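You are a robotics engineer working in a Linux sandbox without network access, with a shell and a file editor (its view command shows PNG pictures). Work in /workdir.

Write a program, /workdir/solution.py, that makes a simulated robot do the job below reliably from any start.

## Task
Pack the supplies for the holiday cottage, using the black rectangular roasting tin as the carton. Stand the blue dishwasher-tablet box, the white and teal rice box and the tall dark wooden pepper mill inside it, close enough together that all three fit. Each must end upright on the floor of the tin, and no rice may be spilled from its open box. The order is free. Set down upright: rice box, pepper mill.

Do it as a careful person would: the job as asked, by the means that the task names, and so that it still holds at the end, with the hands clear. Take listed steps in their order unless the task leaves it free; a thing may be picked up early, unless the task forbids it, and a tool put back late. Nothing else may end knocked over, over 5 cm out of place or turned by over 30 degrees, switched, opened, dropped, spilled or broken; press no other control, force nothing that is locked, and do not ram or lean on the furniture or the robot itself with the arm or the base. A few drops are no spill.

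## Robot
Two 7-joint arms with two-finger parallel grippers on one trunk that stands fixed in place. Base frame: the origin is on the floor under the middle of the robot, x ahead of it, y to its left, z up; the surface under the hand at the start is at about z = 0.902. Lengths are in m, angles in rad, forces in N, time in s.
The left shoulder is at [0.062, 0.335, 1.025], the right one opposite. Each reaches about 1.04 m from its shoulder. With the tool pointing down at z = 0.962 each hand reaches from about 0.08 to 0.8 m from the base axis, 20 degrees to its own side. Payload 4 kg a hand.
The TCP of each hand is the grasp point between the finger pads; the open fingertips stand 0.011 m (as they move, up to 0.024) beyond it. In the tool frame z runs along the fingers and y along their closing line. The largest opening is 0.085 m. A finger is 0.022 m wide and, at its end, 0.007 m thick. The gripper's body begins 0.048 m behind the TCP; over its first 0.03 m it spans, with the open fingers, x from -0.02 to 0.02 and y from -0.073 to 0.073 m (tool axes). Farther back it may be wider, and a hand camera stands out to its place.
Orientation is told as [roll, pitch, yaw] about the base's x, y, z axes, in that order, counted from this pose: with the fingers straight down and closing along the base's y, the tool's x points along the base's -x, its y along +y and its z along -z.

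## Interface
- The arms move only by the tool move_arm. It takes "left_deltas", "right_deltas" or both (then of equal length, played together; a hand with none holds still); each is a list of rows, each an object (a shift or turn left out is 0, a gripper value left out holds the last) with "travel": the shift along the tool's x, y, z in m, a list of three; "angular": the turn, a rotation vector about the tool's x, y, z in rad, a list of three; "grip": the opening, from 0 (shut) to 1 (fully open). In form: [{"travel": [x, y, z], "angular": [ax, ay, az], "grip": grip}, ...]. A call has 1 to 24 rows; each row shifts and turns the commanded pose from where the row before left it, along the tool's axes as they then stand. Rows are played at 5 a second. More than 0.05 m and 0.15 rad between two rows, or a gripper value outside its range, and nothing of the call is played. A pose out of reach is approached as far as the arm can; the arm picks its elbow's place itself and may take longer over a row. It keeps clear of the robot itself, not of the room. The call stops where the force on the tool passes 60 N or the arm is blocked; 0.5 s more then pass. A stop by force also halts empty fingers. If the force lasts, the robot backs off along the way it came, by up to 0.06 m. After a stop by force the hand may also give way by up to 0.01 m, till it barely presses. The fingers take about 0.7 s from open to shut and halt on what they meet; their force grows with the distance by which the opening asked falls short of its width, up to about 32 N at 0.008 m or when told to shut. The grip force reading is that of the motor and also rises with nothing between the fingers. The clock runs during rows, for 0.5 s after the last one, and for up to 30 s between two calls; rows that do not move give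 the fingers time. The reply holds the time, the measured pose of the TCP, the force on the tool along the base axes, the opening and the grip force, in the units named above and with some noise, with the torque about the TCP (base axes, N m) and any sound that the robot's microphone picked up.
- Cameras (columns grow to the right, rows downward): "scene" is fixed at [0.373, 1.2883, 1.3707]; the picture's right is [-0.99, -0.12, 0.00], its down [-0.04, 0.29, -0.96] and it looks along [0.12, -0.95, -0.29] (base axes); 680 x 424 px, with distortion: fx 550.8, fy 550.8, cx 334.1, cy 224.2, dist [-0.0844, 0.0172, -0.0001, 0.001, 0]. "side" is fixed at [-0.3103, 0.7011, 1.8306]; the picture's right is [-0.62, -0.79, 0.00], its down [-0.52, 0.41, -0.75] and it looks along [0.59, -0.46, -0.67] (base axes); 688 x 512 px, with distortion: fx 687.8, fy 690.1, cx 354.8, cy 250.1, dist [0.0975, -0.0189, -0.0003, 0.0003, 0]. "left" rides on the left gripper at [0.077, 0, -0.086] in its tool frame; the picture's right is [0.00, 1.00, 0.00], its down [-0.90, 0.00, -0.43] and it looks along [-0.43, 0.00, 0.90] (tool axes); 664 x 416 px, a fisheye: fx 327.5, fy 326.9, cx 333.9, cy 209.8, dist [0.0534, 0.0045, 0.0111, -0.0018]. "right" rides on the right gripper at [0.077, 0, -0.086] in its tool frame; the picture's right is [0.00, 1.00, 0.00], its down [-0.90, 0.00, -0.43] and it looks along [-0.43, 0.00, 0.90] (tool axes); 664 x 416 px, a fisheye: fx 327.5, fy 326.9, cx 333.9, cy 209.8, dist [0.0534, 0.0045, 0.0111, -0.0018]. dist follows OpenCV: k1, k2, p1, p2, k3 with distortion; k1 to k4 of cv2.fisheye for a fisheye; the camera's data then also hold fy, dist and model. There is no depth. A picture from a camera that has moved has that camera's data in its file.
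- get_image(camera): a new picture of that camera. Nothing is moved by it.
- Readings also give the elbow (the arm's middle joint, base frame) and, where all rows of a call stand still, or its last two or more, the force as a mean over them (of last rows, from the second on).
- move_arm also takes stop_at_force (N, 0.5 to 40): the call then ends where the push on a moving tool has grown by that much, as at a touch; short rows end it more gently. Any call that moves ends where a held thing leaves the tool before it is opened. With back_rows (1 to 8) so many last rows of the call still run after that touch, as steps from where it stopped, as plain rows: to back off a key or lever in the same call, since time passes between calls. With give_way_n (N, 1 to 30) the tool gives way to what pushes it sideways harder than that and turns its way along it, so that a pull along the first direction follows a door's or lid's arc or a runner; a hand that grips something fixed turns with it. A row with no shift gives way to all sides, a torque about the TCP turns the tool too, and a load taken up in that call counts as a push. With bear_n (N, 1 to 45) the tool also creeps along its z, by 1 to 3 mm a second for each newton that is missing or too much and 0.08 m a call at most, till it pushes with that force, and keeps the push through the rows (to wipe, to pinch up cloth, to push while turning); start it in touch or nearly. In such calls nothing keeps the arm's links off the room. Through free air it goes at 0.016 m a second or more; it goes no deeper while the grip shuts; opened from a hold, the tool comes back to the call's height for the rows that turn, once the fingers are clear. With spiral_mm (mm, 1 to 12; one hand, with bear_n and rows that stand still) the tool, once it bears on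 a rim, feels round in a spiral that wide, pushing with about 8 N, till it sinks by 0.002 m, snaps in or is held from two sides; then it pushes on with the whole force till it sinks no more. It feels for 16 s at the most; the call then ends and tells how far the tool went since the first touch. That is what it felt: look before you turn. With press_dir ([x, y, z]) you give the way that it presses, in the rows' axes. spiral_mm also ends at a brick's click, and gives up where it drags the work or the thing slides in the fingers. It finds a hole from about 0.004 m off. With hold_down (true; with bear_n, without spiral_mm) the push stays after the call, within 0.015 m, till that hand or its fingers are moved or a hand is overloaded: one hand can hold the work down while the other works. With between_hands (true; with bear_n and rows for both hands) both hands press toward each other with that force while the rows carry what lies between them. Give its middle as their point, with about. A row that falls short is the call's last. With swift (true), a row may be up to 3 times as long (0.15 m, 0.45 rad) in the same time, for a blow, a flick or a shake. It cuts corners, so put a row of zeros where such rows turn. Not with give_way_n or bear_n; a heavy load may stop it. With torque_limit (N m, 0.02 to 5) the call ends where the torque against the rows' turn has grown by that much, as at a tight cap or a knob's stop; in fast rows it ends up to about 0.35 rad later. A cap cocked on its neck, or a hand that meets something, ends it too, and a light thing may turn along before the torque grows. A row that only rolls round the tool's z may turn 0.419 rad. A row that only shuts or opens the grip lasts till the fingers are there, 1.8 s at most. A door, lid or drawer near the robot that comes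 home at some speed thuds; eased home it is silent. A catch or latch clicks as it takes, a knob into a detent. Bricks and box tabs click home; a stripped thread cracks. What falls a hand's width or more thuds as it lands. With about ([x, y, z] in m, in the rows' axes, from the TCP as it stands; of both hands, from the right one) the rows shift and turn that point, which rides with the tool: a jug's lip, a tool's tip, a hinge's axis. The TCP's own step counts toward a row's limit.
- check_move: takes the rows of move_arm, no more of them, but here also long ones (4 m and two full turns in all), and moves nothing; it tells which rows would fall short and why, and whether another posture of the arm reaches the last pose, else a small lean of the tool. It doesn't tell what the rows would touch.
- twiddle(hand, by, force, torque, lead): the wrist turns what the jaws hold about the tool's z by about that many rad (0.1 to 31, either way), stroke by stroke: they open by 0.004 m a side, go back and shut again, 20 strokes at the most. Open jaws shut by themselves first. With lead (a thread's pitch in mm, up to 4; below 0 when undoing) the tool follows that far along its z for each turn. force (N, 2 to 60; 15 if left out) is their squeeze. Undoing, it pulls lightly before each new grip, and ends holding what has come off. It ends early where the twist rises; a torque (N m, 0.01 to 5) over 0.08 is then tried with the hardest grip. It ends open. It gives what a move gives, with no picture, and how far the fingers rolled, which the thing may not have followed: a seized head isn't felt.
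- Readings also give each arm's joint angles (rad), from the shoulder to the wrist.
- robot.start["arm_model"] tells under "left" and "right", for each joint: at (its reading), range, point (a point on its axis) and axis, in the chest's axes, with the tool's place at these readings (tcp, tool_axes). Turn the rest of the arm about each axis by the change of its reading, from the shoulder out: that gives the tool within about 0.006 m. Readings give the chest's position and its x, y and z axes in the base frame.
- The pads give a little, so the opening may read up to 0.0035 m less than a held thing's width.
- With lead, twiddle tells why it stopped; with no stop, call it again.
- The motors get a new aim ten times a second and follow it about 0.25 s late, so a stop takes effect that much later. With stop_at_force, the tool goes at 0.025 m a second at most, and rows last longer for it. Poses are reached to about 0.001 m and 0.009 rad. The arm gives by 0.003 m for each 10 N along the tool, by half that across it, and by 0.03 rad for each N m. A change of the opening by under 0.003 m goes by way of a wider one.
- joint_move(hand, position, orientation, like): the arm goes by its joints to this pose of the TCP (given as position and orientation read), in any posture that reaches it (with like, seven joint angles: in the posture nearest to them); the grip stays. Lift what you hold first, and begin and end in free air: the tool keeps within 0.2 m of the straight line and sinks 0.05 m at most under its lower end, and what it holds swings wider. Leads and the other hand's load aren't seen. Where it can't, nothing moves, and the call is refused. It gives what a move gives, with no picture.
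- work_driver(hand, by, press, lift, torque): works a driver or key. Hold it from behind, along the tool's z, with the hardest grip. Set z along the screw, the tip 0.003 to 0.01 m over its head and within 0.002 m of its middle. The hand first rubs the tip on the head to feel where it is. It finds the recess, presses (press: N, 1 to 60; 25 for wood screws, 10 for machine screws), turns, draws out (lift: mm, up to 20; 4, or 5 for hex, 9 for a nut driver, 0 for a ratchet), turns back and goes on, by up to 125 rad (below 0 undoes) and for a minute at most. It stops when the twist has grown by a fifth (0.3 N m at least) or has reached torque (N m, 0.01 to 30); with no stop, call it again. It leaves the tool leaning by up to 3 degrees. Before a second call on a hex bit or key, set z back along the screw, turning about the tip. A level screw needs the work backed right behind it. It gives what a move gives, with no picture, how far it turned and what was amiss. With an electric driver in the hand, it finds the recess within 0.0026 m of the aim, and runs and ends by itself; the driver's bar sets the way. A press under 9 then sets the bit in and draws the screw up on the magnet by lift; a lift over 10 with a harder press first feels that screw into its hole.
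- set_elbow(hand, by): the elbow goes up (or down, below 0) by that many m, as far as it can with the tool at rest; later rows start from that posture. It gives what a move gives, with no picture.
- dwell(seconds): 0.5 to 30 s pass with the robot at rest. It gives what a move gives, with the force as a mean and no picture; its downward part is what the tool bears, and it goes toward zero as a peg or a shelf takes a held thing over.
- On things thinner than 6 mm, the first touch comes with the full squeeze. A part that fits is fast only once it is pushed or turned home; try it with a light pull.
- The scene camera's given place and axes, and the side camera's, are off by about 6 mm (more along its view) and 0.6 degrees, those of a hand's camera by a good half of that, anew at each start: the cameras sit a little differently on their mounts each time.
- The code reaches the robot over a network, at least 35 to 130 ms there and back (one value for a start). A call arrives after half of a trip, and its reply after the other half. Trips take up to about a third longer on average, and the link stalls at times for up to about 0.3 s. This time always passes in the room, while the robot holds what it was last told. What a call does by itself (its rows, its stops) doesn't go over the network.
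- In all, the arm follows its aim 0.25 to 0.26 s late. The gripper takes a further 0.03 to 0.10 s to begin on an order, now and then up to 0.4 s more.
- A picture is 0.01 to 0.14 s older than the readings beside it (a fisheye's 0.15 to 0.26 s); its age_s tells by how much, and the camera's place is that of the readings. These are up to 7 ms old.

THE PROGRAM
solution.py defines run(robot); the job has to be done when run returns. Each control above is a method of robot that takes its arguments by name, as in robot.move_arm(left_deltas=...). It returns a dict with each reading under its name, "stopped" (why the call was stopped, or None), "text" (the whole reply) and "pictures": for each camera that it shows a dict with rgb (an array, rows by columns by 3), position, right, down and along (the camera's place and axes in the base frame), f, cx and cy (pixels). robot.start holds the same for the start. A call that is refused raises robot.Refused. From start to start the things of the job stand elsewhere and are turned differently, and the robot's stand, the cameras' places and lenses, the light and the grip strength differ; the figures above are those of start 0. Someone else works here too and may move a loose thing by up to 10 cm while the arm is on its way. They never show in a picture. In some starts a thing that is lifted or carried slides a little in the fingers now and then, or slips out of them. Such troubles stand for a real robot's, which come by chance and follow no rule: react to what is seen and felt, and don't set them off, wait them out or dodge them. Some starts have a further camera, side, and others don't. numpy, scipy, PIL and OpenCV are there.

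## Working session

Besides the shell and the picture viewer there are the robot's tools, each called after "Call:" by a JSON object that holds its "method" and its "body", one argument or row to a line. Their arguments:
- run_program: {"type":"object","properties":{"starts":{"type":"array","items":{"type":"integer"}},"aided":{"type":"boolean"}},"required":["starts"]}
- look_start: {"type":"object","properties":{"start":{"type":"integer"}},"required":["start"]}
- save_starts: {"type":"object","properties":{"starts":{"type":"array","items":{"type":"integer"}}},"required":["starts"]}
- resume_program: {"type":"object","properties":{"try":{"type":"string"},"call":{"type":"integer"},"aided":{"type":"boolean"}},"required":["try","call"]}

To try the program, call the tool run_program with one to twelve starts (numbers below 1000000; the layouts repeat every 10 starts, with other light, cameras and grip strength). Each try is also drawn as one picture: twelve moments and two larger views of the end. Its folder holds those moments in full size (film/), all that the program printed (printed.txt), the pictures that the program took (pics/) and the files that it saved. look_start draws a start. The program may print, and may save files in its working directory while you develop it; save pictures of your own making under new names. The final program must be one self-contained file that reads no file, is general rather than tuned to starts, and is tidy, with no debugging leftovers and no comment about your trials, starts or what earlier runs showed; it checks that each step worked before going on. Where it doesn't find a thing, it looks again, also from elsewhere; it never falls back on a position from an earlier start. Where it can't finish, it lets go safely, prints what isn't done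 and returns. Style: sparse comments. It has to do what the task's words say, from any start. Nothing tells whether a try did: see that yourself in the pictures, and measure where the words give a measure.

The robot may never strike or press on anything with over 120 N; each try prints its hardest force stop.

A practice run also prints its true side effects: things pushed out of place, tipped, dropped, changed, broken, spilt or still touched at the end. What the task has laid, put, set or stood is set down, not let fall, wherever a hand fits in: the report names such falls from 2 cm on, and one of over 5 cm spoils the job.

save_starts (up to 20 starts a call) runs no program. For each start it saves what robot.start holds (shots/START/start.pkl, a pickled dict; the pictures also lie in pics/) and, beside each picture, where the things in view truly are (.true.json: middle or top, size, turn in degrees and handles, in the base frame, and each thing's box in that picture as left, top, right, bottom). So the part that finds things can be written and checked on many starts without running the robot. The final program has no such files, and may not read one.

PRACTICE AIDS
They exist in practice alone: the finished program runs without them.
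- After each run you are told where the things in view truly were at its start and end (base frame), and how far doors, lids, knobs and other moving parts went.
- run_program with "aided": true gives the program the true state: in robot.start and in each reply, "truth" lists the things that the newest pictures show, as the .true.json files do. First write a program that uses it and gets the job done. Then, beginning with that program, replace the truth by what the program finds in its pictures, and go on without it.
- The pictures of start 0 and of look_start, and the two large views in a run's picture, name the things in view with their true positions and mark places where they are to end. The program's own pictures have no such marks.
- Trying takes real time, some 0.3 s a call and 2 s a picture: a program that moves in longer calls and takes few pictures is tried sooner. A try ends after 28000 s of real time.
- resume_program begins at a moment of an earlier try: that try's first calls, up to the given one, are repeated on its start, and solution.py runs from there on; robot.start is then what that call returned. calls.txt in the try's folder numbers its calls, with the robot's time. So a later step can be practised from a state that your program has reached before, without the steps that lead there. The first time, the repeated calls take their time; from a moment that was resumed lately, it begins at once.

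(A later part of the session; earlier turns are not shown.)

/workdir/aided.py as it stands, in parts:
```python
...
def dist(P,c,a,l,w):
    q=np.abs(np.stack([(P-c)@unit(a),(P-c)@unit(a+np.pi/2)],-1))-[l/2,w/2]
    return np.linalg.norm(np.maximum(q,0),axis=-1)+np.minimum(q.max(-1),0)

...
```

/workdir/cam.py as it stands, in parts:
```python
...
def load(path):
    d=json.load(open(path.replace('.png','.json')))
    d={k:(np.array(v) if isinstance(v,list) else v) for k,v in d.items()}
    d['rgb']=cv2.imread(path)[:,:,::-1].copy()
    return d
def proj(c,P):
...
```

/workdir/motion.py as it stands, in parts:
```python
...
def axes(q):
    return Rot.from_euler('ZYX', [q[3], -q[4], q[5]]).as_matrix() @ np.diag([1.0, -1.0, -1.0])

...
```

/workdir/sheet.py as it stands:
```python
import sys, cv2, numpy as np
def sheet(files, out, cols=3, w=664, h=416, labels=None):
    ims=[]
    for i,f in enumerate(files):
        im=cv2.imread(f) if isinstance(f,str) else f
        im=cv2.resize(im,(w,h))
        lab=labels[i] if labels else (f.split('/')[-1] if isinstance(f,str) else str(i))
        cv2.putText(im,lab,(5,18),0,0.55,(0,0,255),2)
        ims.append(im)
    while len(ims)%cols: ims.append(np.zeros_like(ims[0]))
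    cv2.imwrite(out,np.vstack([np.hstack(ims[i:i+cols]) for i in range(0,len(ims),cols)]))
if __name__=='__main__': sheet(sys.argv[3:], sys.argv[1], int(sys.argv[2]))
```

View /workdir/v/a.jpg

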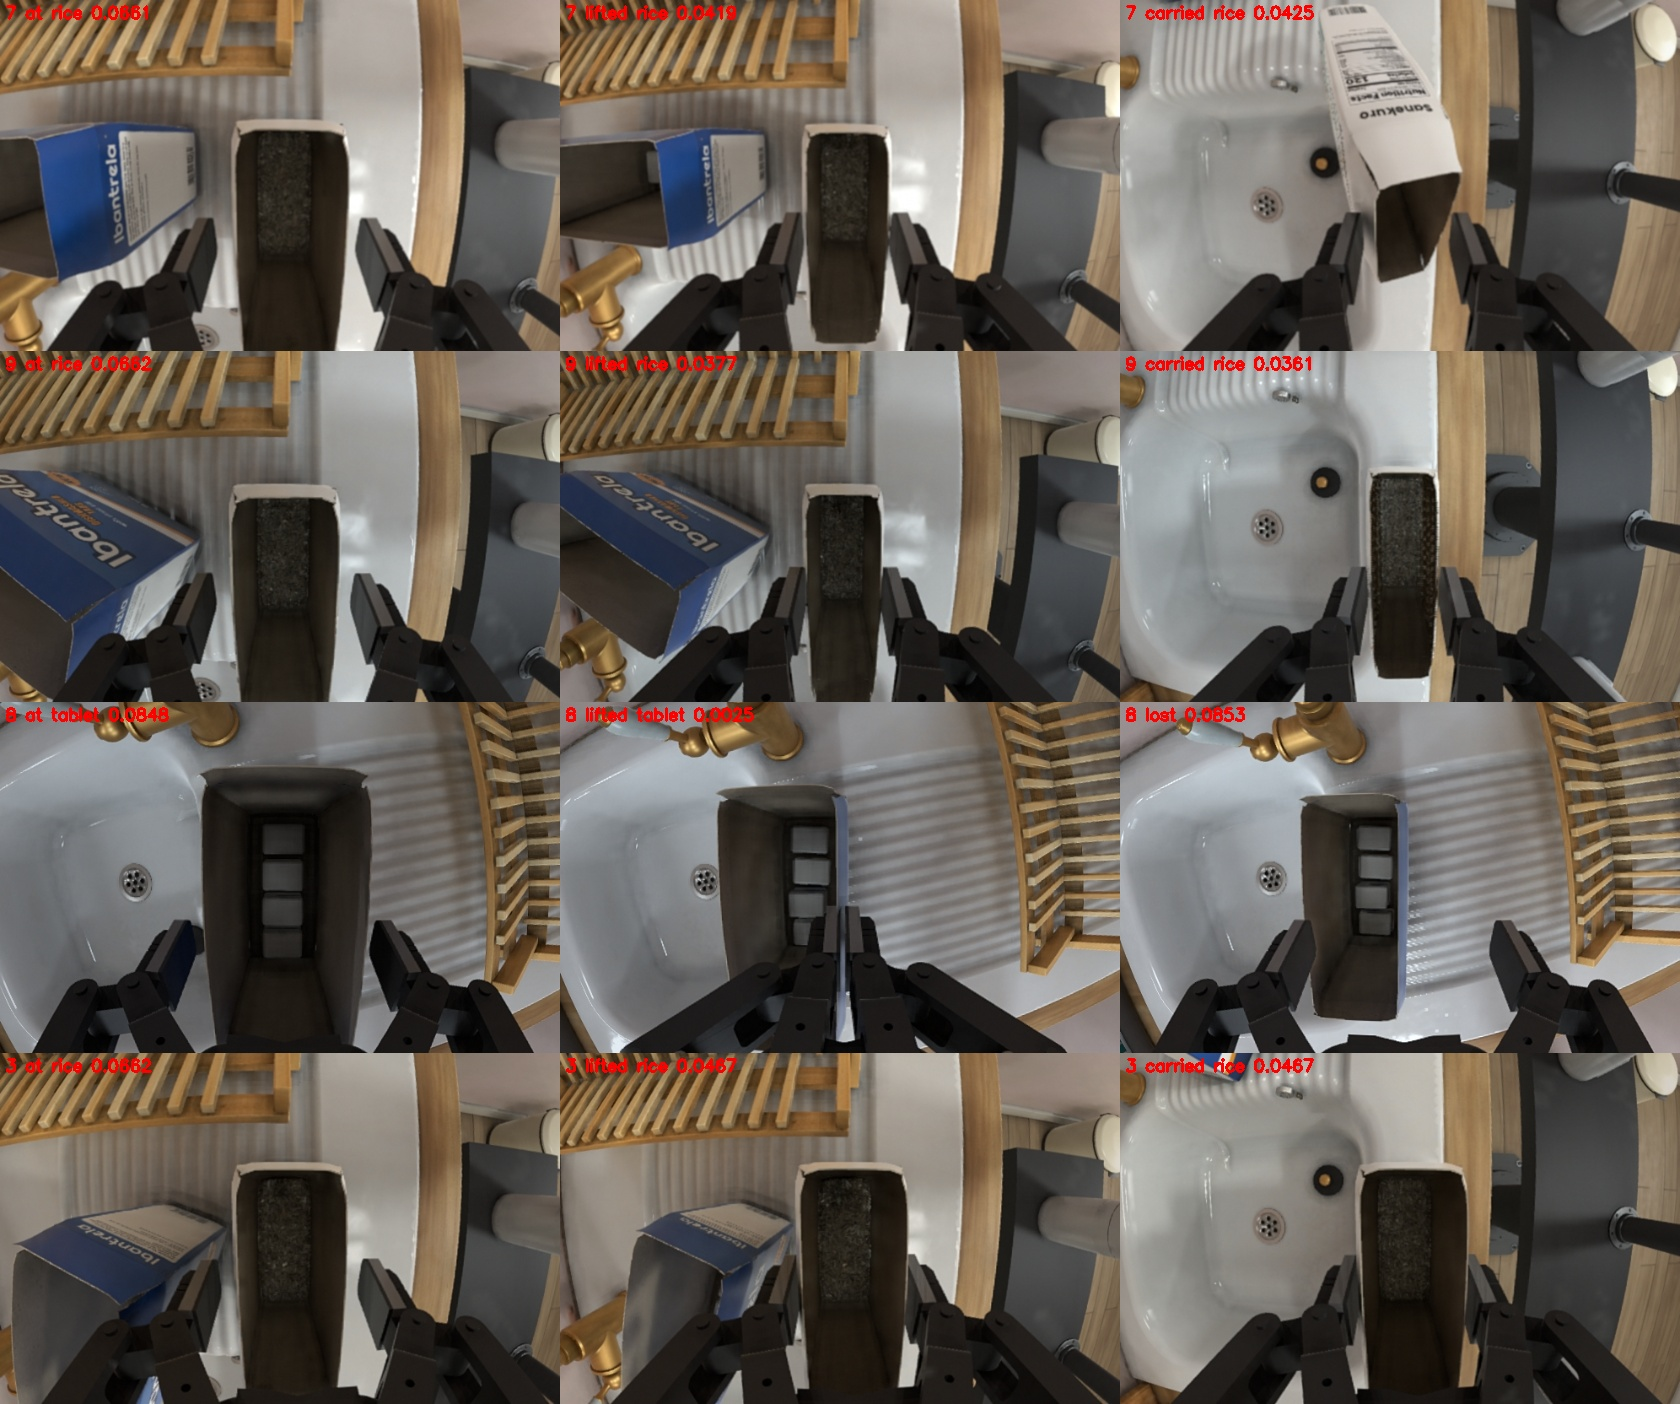

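```bash
cd /workdir
cat > dbg.py <<'E'
import pickle, cv2, numpy as np
from cam import proj, plane
def logs(run): return pickle.load(open(f'runs/{run}/log.pkl','rb'))
def boxpts(t):
    a=np.radians(t['yaw']);u=np.array([np.cos(a),np.sin(a),0]);v=np.array([-u[1],u[0],0]);c=np.array(t['centre']);l,w,h=t['size']
    return [[c+su*u*l/2+sv*v*w/2+[0,0,sz*h/2] for su,sv in((1,1),(-1,1),(-1,-1),(1,-1))] for sz in (1,-1)]
def seg(a,b,n=12): return np.array([a+(b-a)*k for k in np.linspace(0,1,n)])
def crop(l,k,S=3,R=110):
    t=l['truth'][k]; top,bot=boxpts(t); im=l['pic']['rgb'][:,:,::-1]
    im=(255*(im/255.)**0.6).astype(np.uint8)
    im=cv2.resize(im,None,fx=S,fy=S,interpolation=cv2.INTER_CUBIC)
    for i in range(4):
        for a,b in((top[i],top[(i+1)%4]),(top[i],bot[i])):
            for p in proj(l['pic'],seg(a,b)): cv2.circle(im,tuple(((p+.5)*S-.5).round().astype(int)),1,(0,0,255),-1)
    c=(proj(l['pic'],np.mean(top,0))*S).astype(int)
    return cv2.getRectSubPix(im,(2*R*S,2*R*S),tuple(map(float,c)))
E
python3 - <<'E'
from dbg import *
from sheet import sheet
ims=[];labs=[]
for s in (1,3):
  L=logs(f'005_start{s}')
  for l in L:
    if l['tag'] in('view rice','view tablet') and (s==1 or l['side']=='right'): ims.append(crop(l,l['tag'].split()[-1],3,120)); labs.append(f"{s} {l['side']} {l['tag']}")
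sheet(ims,'v/a.jpg',3,600,600,labs)
E
```

```text
(no output)
```

View /workdir/v/a.jpg

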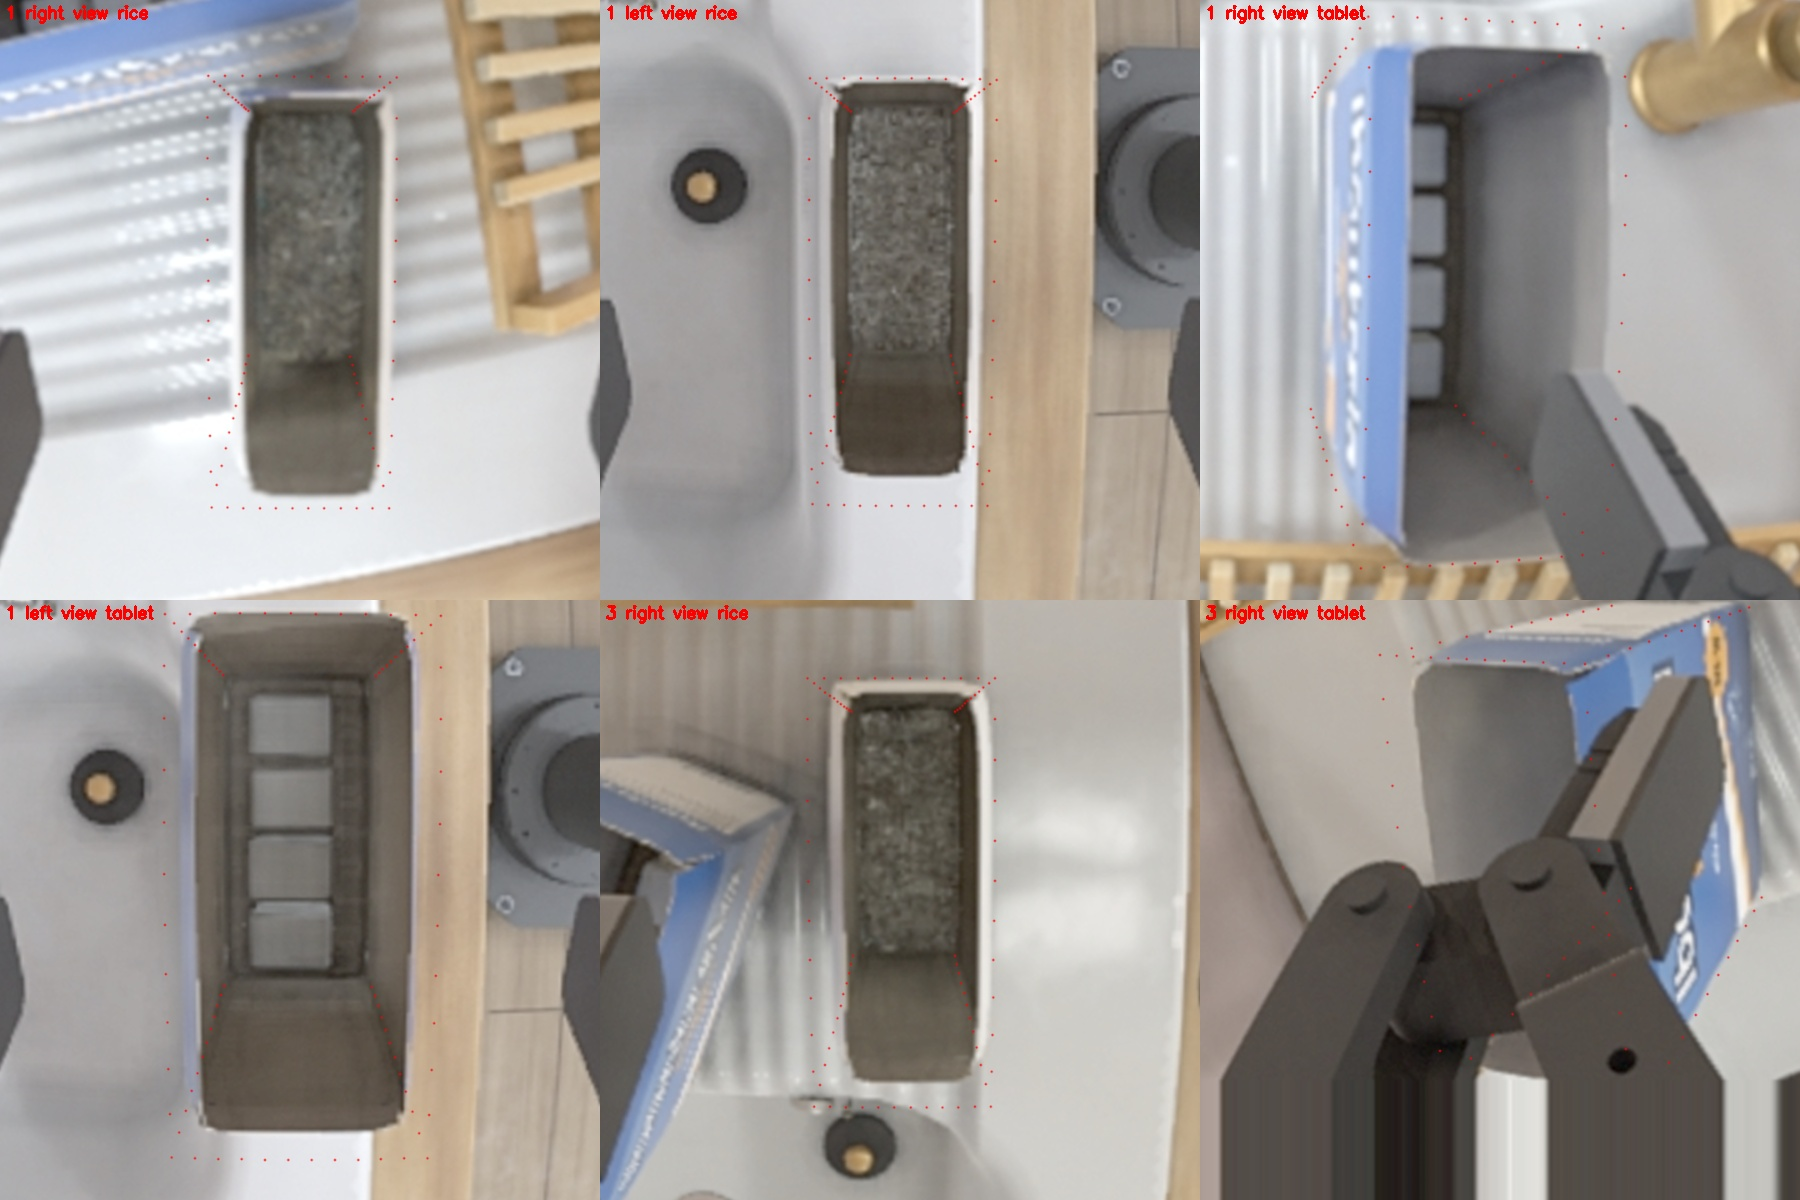

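```bash
cd /workdir; python3 - <<'E'
from dbg import *
from cam import load
from sheet import sheet
ims=[];labs=[]
for s,k,tag,n in ((4,'rice','survey',4),(4,'tablet','survey',2),(2,'rice','survey',2),(1,'tablet','packed mill',1),(2,'tablet','ledge view tablet',0),(4,'rice','ledge view tablet',0)):
  l=[l for l in logs(f'005_start{s}') if l['tag']==tag][n]
  ims.append(crop(l,k,4,85)); labs.append(f"{s} {l['side']} {l['tag']}")
sheet(ims,'v/a.jpg',3,600,600,labs)
E
```

```text
(no output)
```

View /workdir/v/a.jpg

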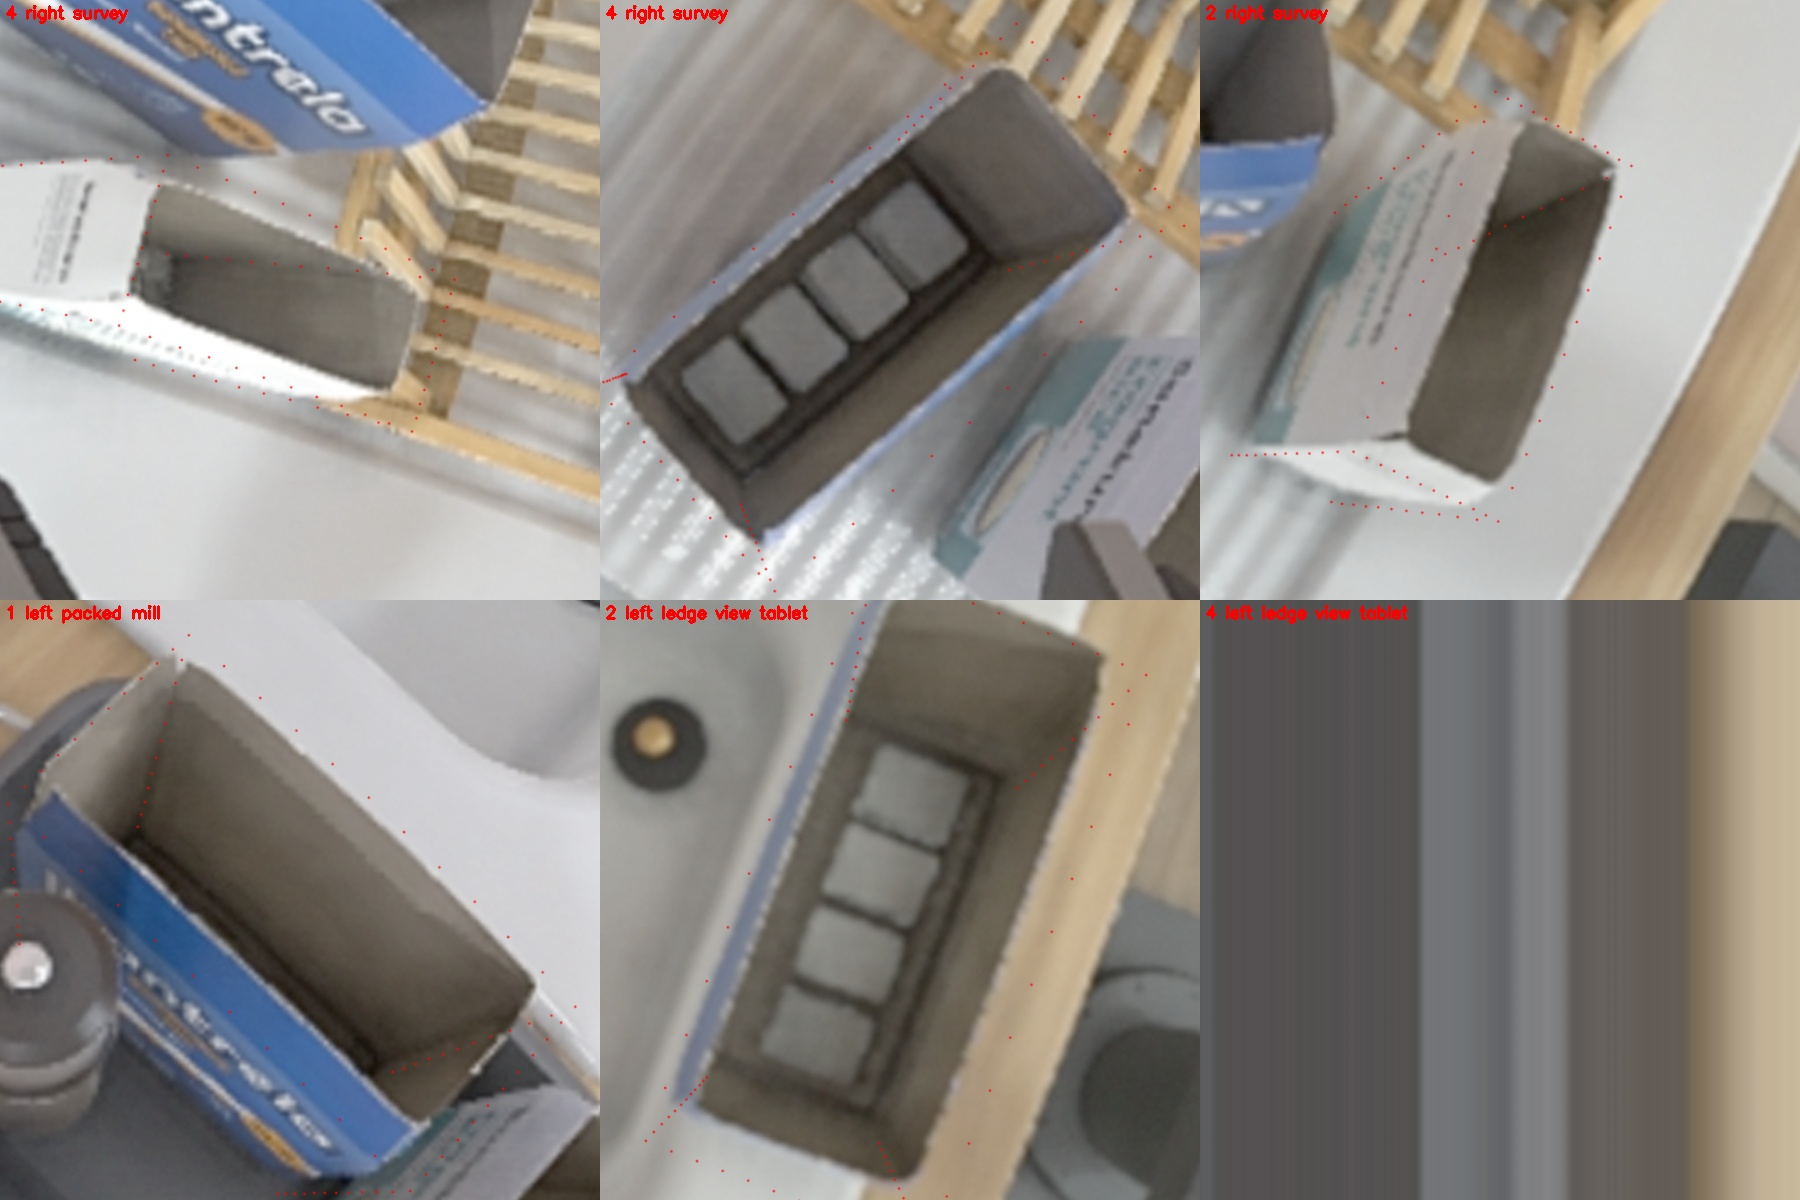

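```bash
cd /workdir; cat > vis_core.py <<'E'
import itertools

import cv2
import numpy as np
from scipy.optimize import least_squares
from scipy.spatial.transform import Rotation as Rot


def gripper_parts(opening):
    """Corner points, in the tool frame, of convex pieces that cover the fingers and the palm."""
    y = opening / 2
    z = np.sqrt(0.0572 ** 2 - (y - 0.005) ** 2) - 0.0766
    pad = [(y - 0.001, z), (y - 0.001, z + 0.046), (y + 0.009, z + 0.046), (y + 0.016, z + 0.02), (y + 0.016, z)]
    link = [(y + 0.001, z + 0.006), (y + 0.032, z + 0.002), (y + 0.036, z - 0.012), (y + 0.036, -0.09),
            (0.005, -0.09), (0.005, -0.075)]
    parts = [[(x, s * b, c) for x in (-half, half) for b, c in shape]
             for s in (-1, 1) for shape, half in ((pad, 0.012), (link, 0.02))]
    return parts + [[(x, b, c) for x in (0.0, 0.032) for b in (-0.04, 0.04) for c in (-0.075, -0.064)]]


class View:
    """A hand-camera picture. mount is shared by all views of a hand: its shift and turn on the gripper."""

    def __init__(self, picture, mount, tcp, tool, opening):
        self.rgb, self.mount, self.tcp, self.tool = picture['rgb'], mount, tcp, tool
        self.given = np.array(picture['position']), np.array([picture[k] for k in ('right', 'down', 'along')])
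        self.focal = np.array([picture['f'], picture['fy']])
        self.centre = np.array([picture['cx'], picture['cy']])
        self.dist = np.array(picture['dist'], float)
        hidden = np.zeros(self.rgb.shape[:2], np.uint8)
        for part in gripper_parts(opening):
            pixels = self.project(tcp + np.array(part) @ tool.T)
            cv2.fillConvexPoly(hidden, cv2.convexHull(pixels.astype(np.int32)), 1)
        self.free = cv2.erode(1 - hidden, np.ones((9, 9), np.uint8), borderValue=0).astype(np.float32)
        smooth = cv2.GaussianBlur(self.rgb.astype(np.float32), (0, 0), 0.7)
        self.colour = smooth / np.percentile(smooth[self.free > 0], 90, axis=0).mean().astype(np.float32)
        self.log = np.log(self.colour + 0.04)

    def frame(self, mount=None):
        mount = self.mount if mount is None else mount
        place, rows = self.given
        return place + mount[:3] @ rows, Rot.from_rotvec(mount[3:]).as_matrix() @ rows

    def project(self, points):
        place, rows = self.frame()
        q = (points - place) @ rows.T
        r = np.hypot(q[..., 0], q[..., 1])
        angle = np.minimum(np.arctan2(r, q[..., 2]), 1.5)
        bent = angle * np.polyval([*self.dist[::-1], 1], angle ** 2)
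        return self.centre + self.focal * q[..., :2] * (bent / np.maximum(r, 1e-9))[..., None]

    def rays(self, pixels):
        """Unit rays in the camera's axes."""
        q = (pixels - self.centre) / self.focal
        angle = bent = np.linalg.norm(q, axis=-1, keepdims=True)
        for _ in range(12):
            angle = bent / np.polyval([*self.dist[::-1], 1], angle ** 2)
        return np.concatenate([q / np.maximum(bent, 1e-9) * np.sin(angle), np.cos(angle)], -1)


def sample(image, pixels):
    flat = pixels.reshape(-1, 2).astype(np.float32)
    padded = np.pad(flat, ((0, -len(flat) % 256), (0, 0))).reshape(-1, 256, 2)
    values = cv2.remap(image, padded, None, cv2.INTER_LINEAR, borderValue=0)
    return values.reshape(-1, *image.shape[2:])[:len(flat)].reshape(pixels.shape[:-1] + image.shape[2:])


def calibrate(views):
    """Sets the views' shared mount so that the rays to matching features meet. Tells how many do."""
    sift, features, pairs = cv2.SIFT_create(contrastThreshold=0.012), [], []
    for view in views:
        grey = np.uint8(np.clip(230 * view.colour.mean(-1) ** 0.7, 0, 255))
        points, codes = sift.detectAndCompute(grey, view.free.astype(np.uint8))
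        if len(points) > 10:
            features.append((view, view.rays(np.array([p.pt for p in points])), codes))
    for (a, rays_a, codes_a), (b, rays_b, codes_b) in itertools.combinations(features, 2):
        found = [(m.queryIdx, m.trainIdx) for m, n in cv2.BFMatcher().knnMatch(codes_a, codes_b, k=2)
                 if m.distance < 0.75 * n.distance]
        if found and np.linalg.norm(a.given[0] - b.given[0]) > 0.03:
            i, j = np.array(found).T
            pairs.append((a, b, rays_a[i], rays_b[j]))

    def misses(mount):
        out = []
        for a, b, u, v in pairs:
            (place_a, rows_a), (place_b, rows_b) = a.frame(mount), b.frame(mount)
            u, v, base = u @ rows_a, v @ rows_b, place_b - place_a
            nu, nv = np.cross(u, base), np.cross(v, base)
            out.append((nu * v).sum(1) / np.sqrt((nu ** 2 + nv ** 2).sum(1)) * a.focal[0])
        return np.concatenate(out)

    if not pairs:
        return 0
    mount, spread = np.zeros(6), np.array([0.003] * 3 + [0.006] * 3)
    for limit in (8, 3, 1.5, 1):
        near = abs(misses(mount)) < limit
        mount = least_squares(lambda m: np.r_[misses(m)[near] / (limit / 3), 0.7 * m / spread], mount,
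                              loss='soft_l1', x_scale=spread).x
    if near.sum() >= 100:
        views[0].mount[:] = mount
    return near.sum()
E
cat >> dbg.py <<'E'
def views(run,calib=True):
    from vis_core import View, calibrate
    import os
    L=[l for l in logs(run) if l['side'] in('left','right')]; M={'left':np.zeros(6),'right':np.zeros(6)}
    for l in L: l['v']=View(l['pic'],M[l['side']],l['p'],l['R'],l['opening'])
    f=f'runs/{run}/mount.pkl'
    if calib:
        if os.path.exists(f):
            for k,m in pickle.load(open(f,'rb')).items(): M[k][:]=m
        else:
            for k in M: calibrate([l['v'] for l in L if l['side']==k and l['tag'].split()[0] in('survey','view','mill','ledge','after','packed')][:14])
            pickle.dump(M,open(f,'wb'))
    return L
E
python3 - <<'E'
from dbg import *
from vis_core import *
from sheet import sheet
import time
np.set_printoptions(precision=1,suppress=True,linewidth=150)
for s in (1,2,3,4,8):
    L=views(f'005_start{s}',False)
    for side in('right','left'):
        V=[l['v'] for l in L[:9] if l['side']==side]
        t=time.time(); n=calibrate(V); m1=V[0].mount.copy(); t=time.time()-t
        V=[l['v'] for l in L if l['side']==side and l['tag'].split()[0] in('survey','view','mill','ledge','after','packed')][:14]
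        n2=calibrate(V)
        print(s,side,n,m1*1000,n2,V[0].mount*1000,round(t,1))
ims=[]
for l in [L[0]]+[l for l in L if l['tag'] in('pre rice','lifted tablet','at mill')][:5]:
    im=(255*(l['pic']['rgb'][:,:,::-1]/255.)**0.5).astype(np.uint8).copy(); c,_=cv2.findContours(l['v'].free.astype(np.uint8),cv2.RETR_LIST,cv2.CHAIN_APPROX_NONE); cv2.drawContours(im,c,-1,(0,0,255),1); ims.append(im)
sheet(ims,'v/a.jpg',3,560,351)
E
```

```text
1 right 201 [-3.2 -1.2  0.6  5.8 -1.9  2.2] 1080 [-2.4 -0.5 -1.5  5.6  0.8  3.1] 1.5
1 left 475 [ 1.   3.1 -2.4 -5.5  1.4  0.4] 3801 [ 1.4  3.5 -0.6 -4.2  2.3 -2.3] 1.0
2 right 250 [-3.7  0.7  0.5  0.5 -1.2 -0.9] 1088 [-4.   0.1  3.3  1.5 -1.1 -1.9] 1.4
2 left 486 [ 0.2  4.4  1.   2.1 -0.4 -1.3] 4372 [ 0.1  3.6 -0.6  2.6 -0.6  0.2] 0.9
3 right 252 [-3.5  5.8  0.5 -3.7 -2.6 -2.6] 1096 [-4.1  3.7 -0.8 -0.6 -3.5 -2.6] 1.5
3 left 463 [ 1.9  1.3  9.6 -3.1  5.  -3.1] 4107 [ 2.   1.4  9.1 -3.8  4.9 -3.1] 1.1
4 right 277 [ 2.8  3.2 -1.5 -2.3  1.3  3.1] 1152 [ 1.5  2.2 -4.3 -0.9 -0.2  1.8] 1.9
4 left 503 [ 3.6 -3.  -2.6 -5.8 10.   1.6] 3811 [ 3.4 -3.3 -3.6 -5.7  9.4  2. ] 1.3
8 right 234 [  0.6   5.9   1.  -12.1  -0.8   5.9] 1230 [-0.6  2.  -3.9 -6.9 -2.1  5.4] 1.5
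8 left 563 [ 1.5  0.8 -6.7  7.  -1.2  2.8] 4678 [ 1.1  0.5 -6.2  8.2 -1.8  2.3] 1.0
```

View /workdir/v/a.jpg

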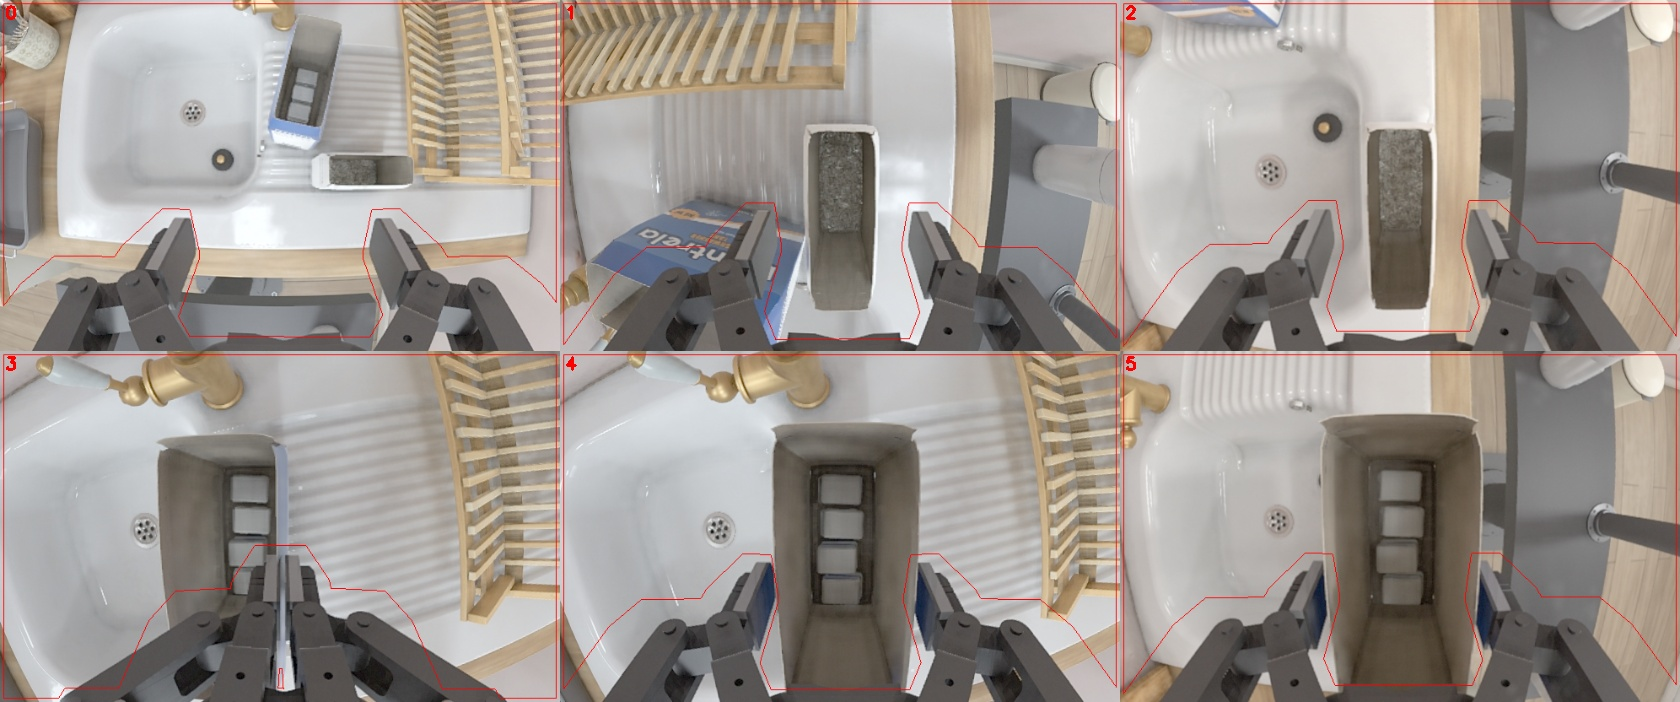

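```bash
cd /workdir && ls && cat motion.py
```

```text
aided.py
base.py
cam.py
dbg.py
motion.py
pack.py
pics
runs
sheet.py
shots
solution.py
start0
tools_list.py
v
vis_core.py
import numpy as np
from scipy.spatial.transform import Rotation as Rot

DOWN = np.diag([-1.0, 1.0, -1.0])
STILL = {'travel': [0.0, 0.0, 0.0]}
JAWS = 0.085

def wrap(a, around=0.0, period=2*np.pi):
    return (a - around + period/2) % period - period/2 + around

def unit(a): return np.array([np.cos(a), np.sin(a)])

def pose(xy, z, heading, lean=0.0, roll=0.0):
    return np.array([xy[0], xy[1], z, heading, lean, roll], float)

def raised(q, dz):
    return q + [0, 0, dz, 0, 0, 0]

def axes(q):
    return Rot.from_euler('ZYX', [q[3], -q[4], q[5]]).as_matrix() @ np.diag([1.0, -1.0, -1.0])

class Arm:
    def __init__(s, robot, side):
        s.robot, s.side = robot, side
        s.shoulder = np.array(robot.start['chest position']) + np.array(robot.start['arm_model'][side]['point'][1])
        s.take(robot.start)
    def take(s, r):
        s.r = r
        s.p = np.array(r[s.side+'_position'])
        s.R = Rot.from_euler('xyz', r[s.side+'_orientation']).as_matrix() @ DOWN
        h, l, ro = Rot.from_matrix(s.R @ np.diag([1.0, -1.0, -1.0])).as_euler('ZYX')
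        d = s.p - s.shoulder
        s.q = np.array([*s.p, wrap(h, np.arctan2(d[1], d[0])), -l, ro])
        s.opening = r[s.side+'_opening']
        s.force = np.array(r[s.side+'_ft_force'])
        s.stopped = r['stopped']
        return r
    def margin(s, q):
        z = axes(q)[:, 2]
        w = q[:3] - 0.31*z - s.shoulder
        d = np.linalg.norm(w)
        if d > 0.733: return (0.733-d)/0.02
        w = w/d
        up = np.array([0,0,1.0]) - w[2]*w
        up /= np.linalg.norm(up)
        a = np.arccos(np.clip((0.3143**2+d*d-0.4208**2)/(2*0.3143*d), -1, 1))
        bend = np.arccos(np.clip((w*np.cos(a)-up*np.sin(a))@z, -1, 1))
        twist = abs(q[3]-np.arctan2(w[1], w[0]))
        return min((0.733-d)/0.02, (d-0.25)/0.02, (2.04-bend)/0.1, (bend-0.1)/0.1, (2.9-twist)/0.2)
    def rows(s, path, step, turn):
        out=[]; a=s.q
        for b in path:
            n = int(np.ceil(max(np.linalg.norm(b[:3]-a[:3])/step, np.linalg.norm(b[3:]-a[3:])/turn, 1)))
            t = np.linspace(0,1,n+1)
            if n>=2: t=np.r_[0,(np.arange(n)+0.5)/n,1]
            qs=[a+(b-a)*k for k in t]
            for u,v in zip(qs,qs[1:]):
                R=axes(u)
                out.append({'travel':(R.T@(v[:3]-u[:3])).tolist(),'angular':Rot.from_matrix(R.T@axes(v)).as_rotvec().tolist()})
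            a=b
        return out
    def go(s, *path, step=0.045, turn=0.14, width=None, touch=None, still=2):
        rows = s.rows(path, step, turn) + [dict(STILL) for _ in range(still)]
        if width is not None: rows[0]['grip']=min(width/JAWS,1.0)
        kw = {} if touch is None else {'stop_at_force': touch}
        for i in range(0, len(rows), 24):
            r = s.take(s.robot.move_arm(**{s.side+'_deltas': rows[i:i+24]}, **kw))
            if r['stopped']: break
        print(s.side, 'go', np.round(path[-1],3), 'err', np.round(s.q-path[-1],3), (r['stopped'] or '')[:150], r[s.side+'_joint angles'], 't', r['t'], r[s.side+'_ft_force'], s.opening, [ (k,v) for k,v in r.items() if 'sound' in k or 'hear' in k])
        return not r['stopped']
    def grip(s, width):
        r=s.take(s.robot.move_arm(**{s.side+'_deltas': [{**STILL,'grip':min(width/JAWS,1.0)}, STILL, STILL]}))
        print(s.side,'grip',width,s.opening,r[s.side+'_grasp_force'],r[s.side+'_ft_force'],r['stopped'])
    def unfold(s,q):
        d=q[:2]-s.shoulder[:2]; a=np.arctan2(d[1],d[0])*(1 if s.side=='right' else -1)
        r=s.take(s.robot.joint_move(hand=s.side,position=q[:3].tolist(),orientation=Rot.from_matrix(axes(q)@DOWN).as_euler('xyz').tolist(),like=[a,0.1,0,1.15,0,1.45,0]))
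        print(s.side,'jm',s.p,r['stopped'],r[s.side+'_joint angles'],r['t'])
```

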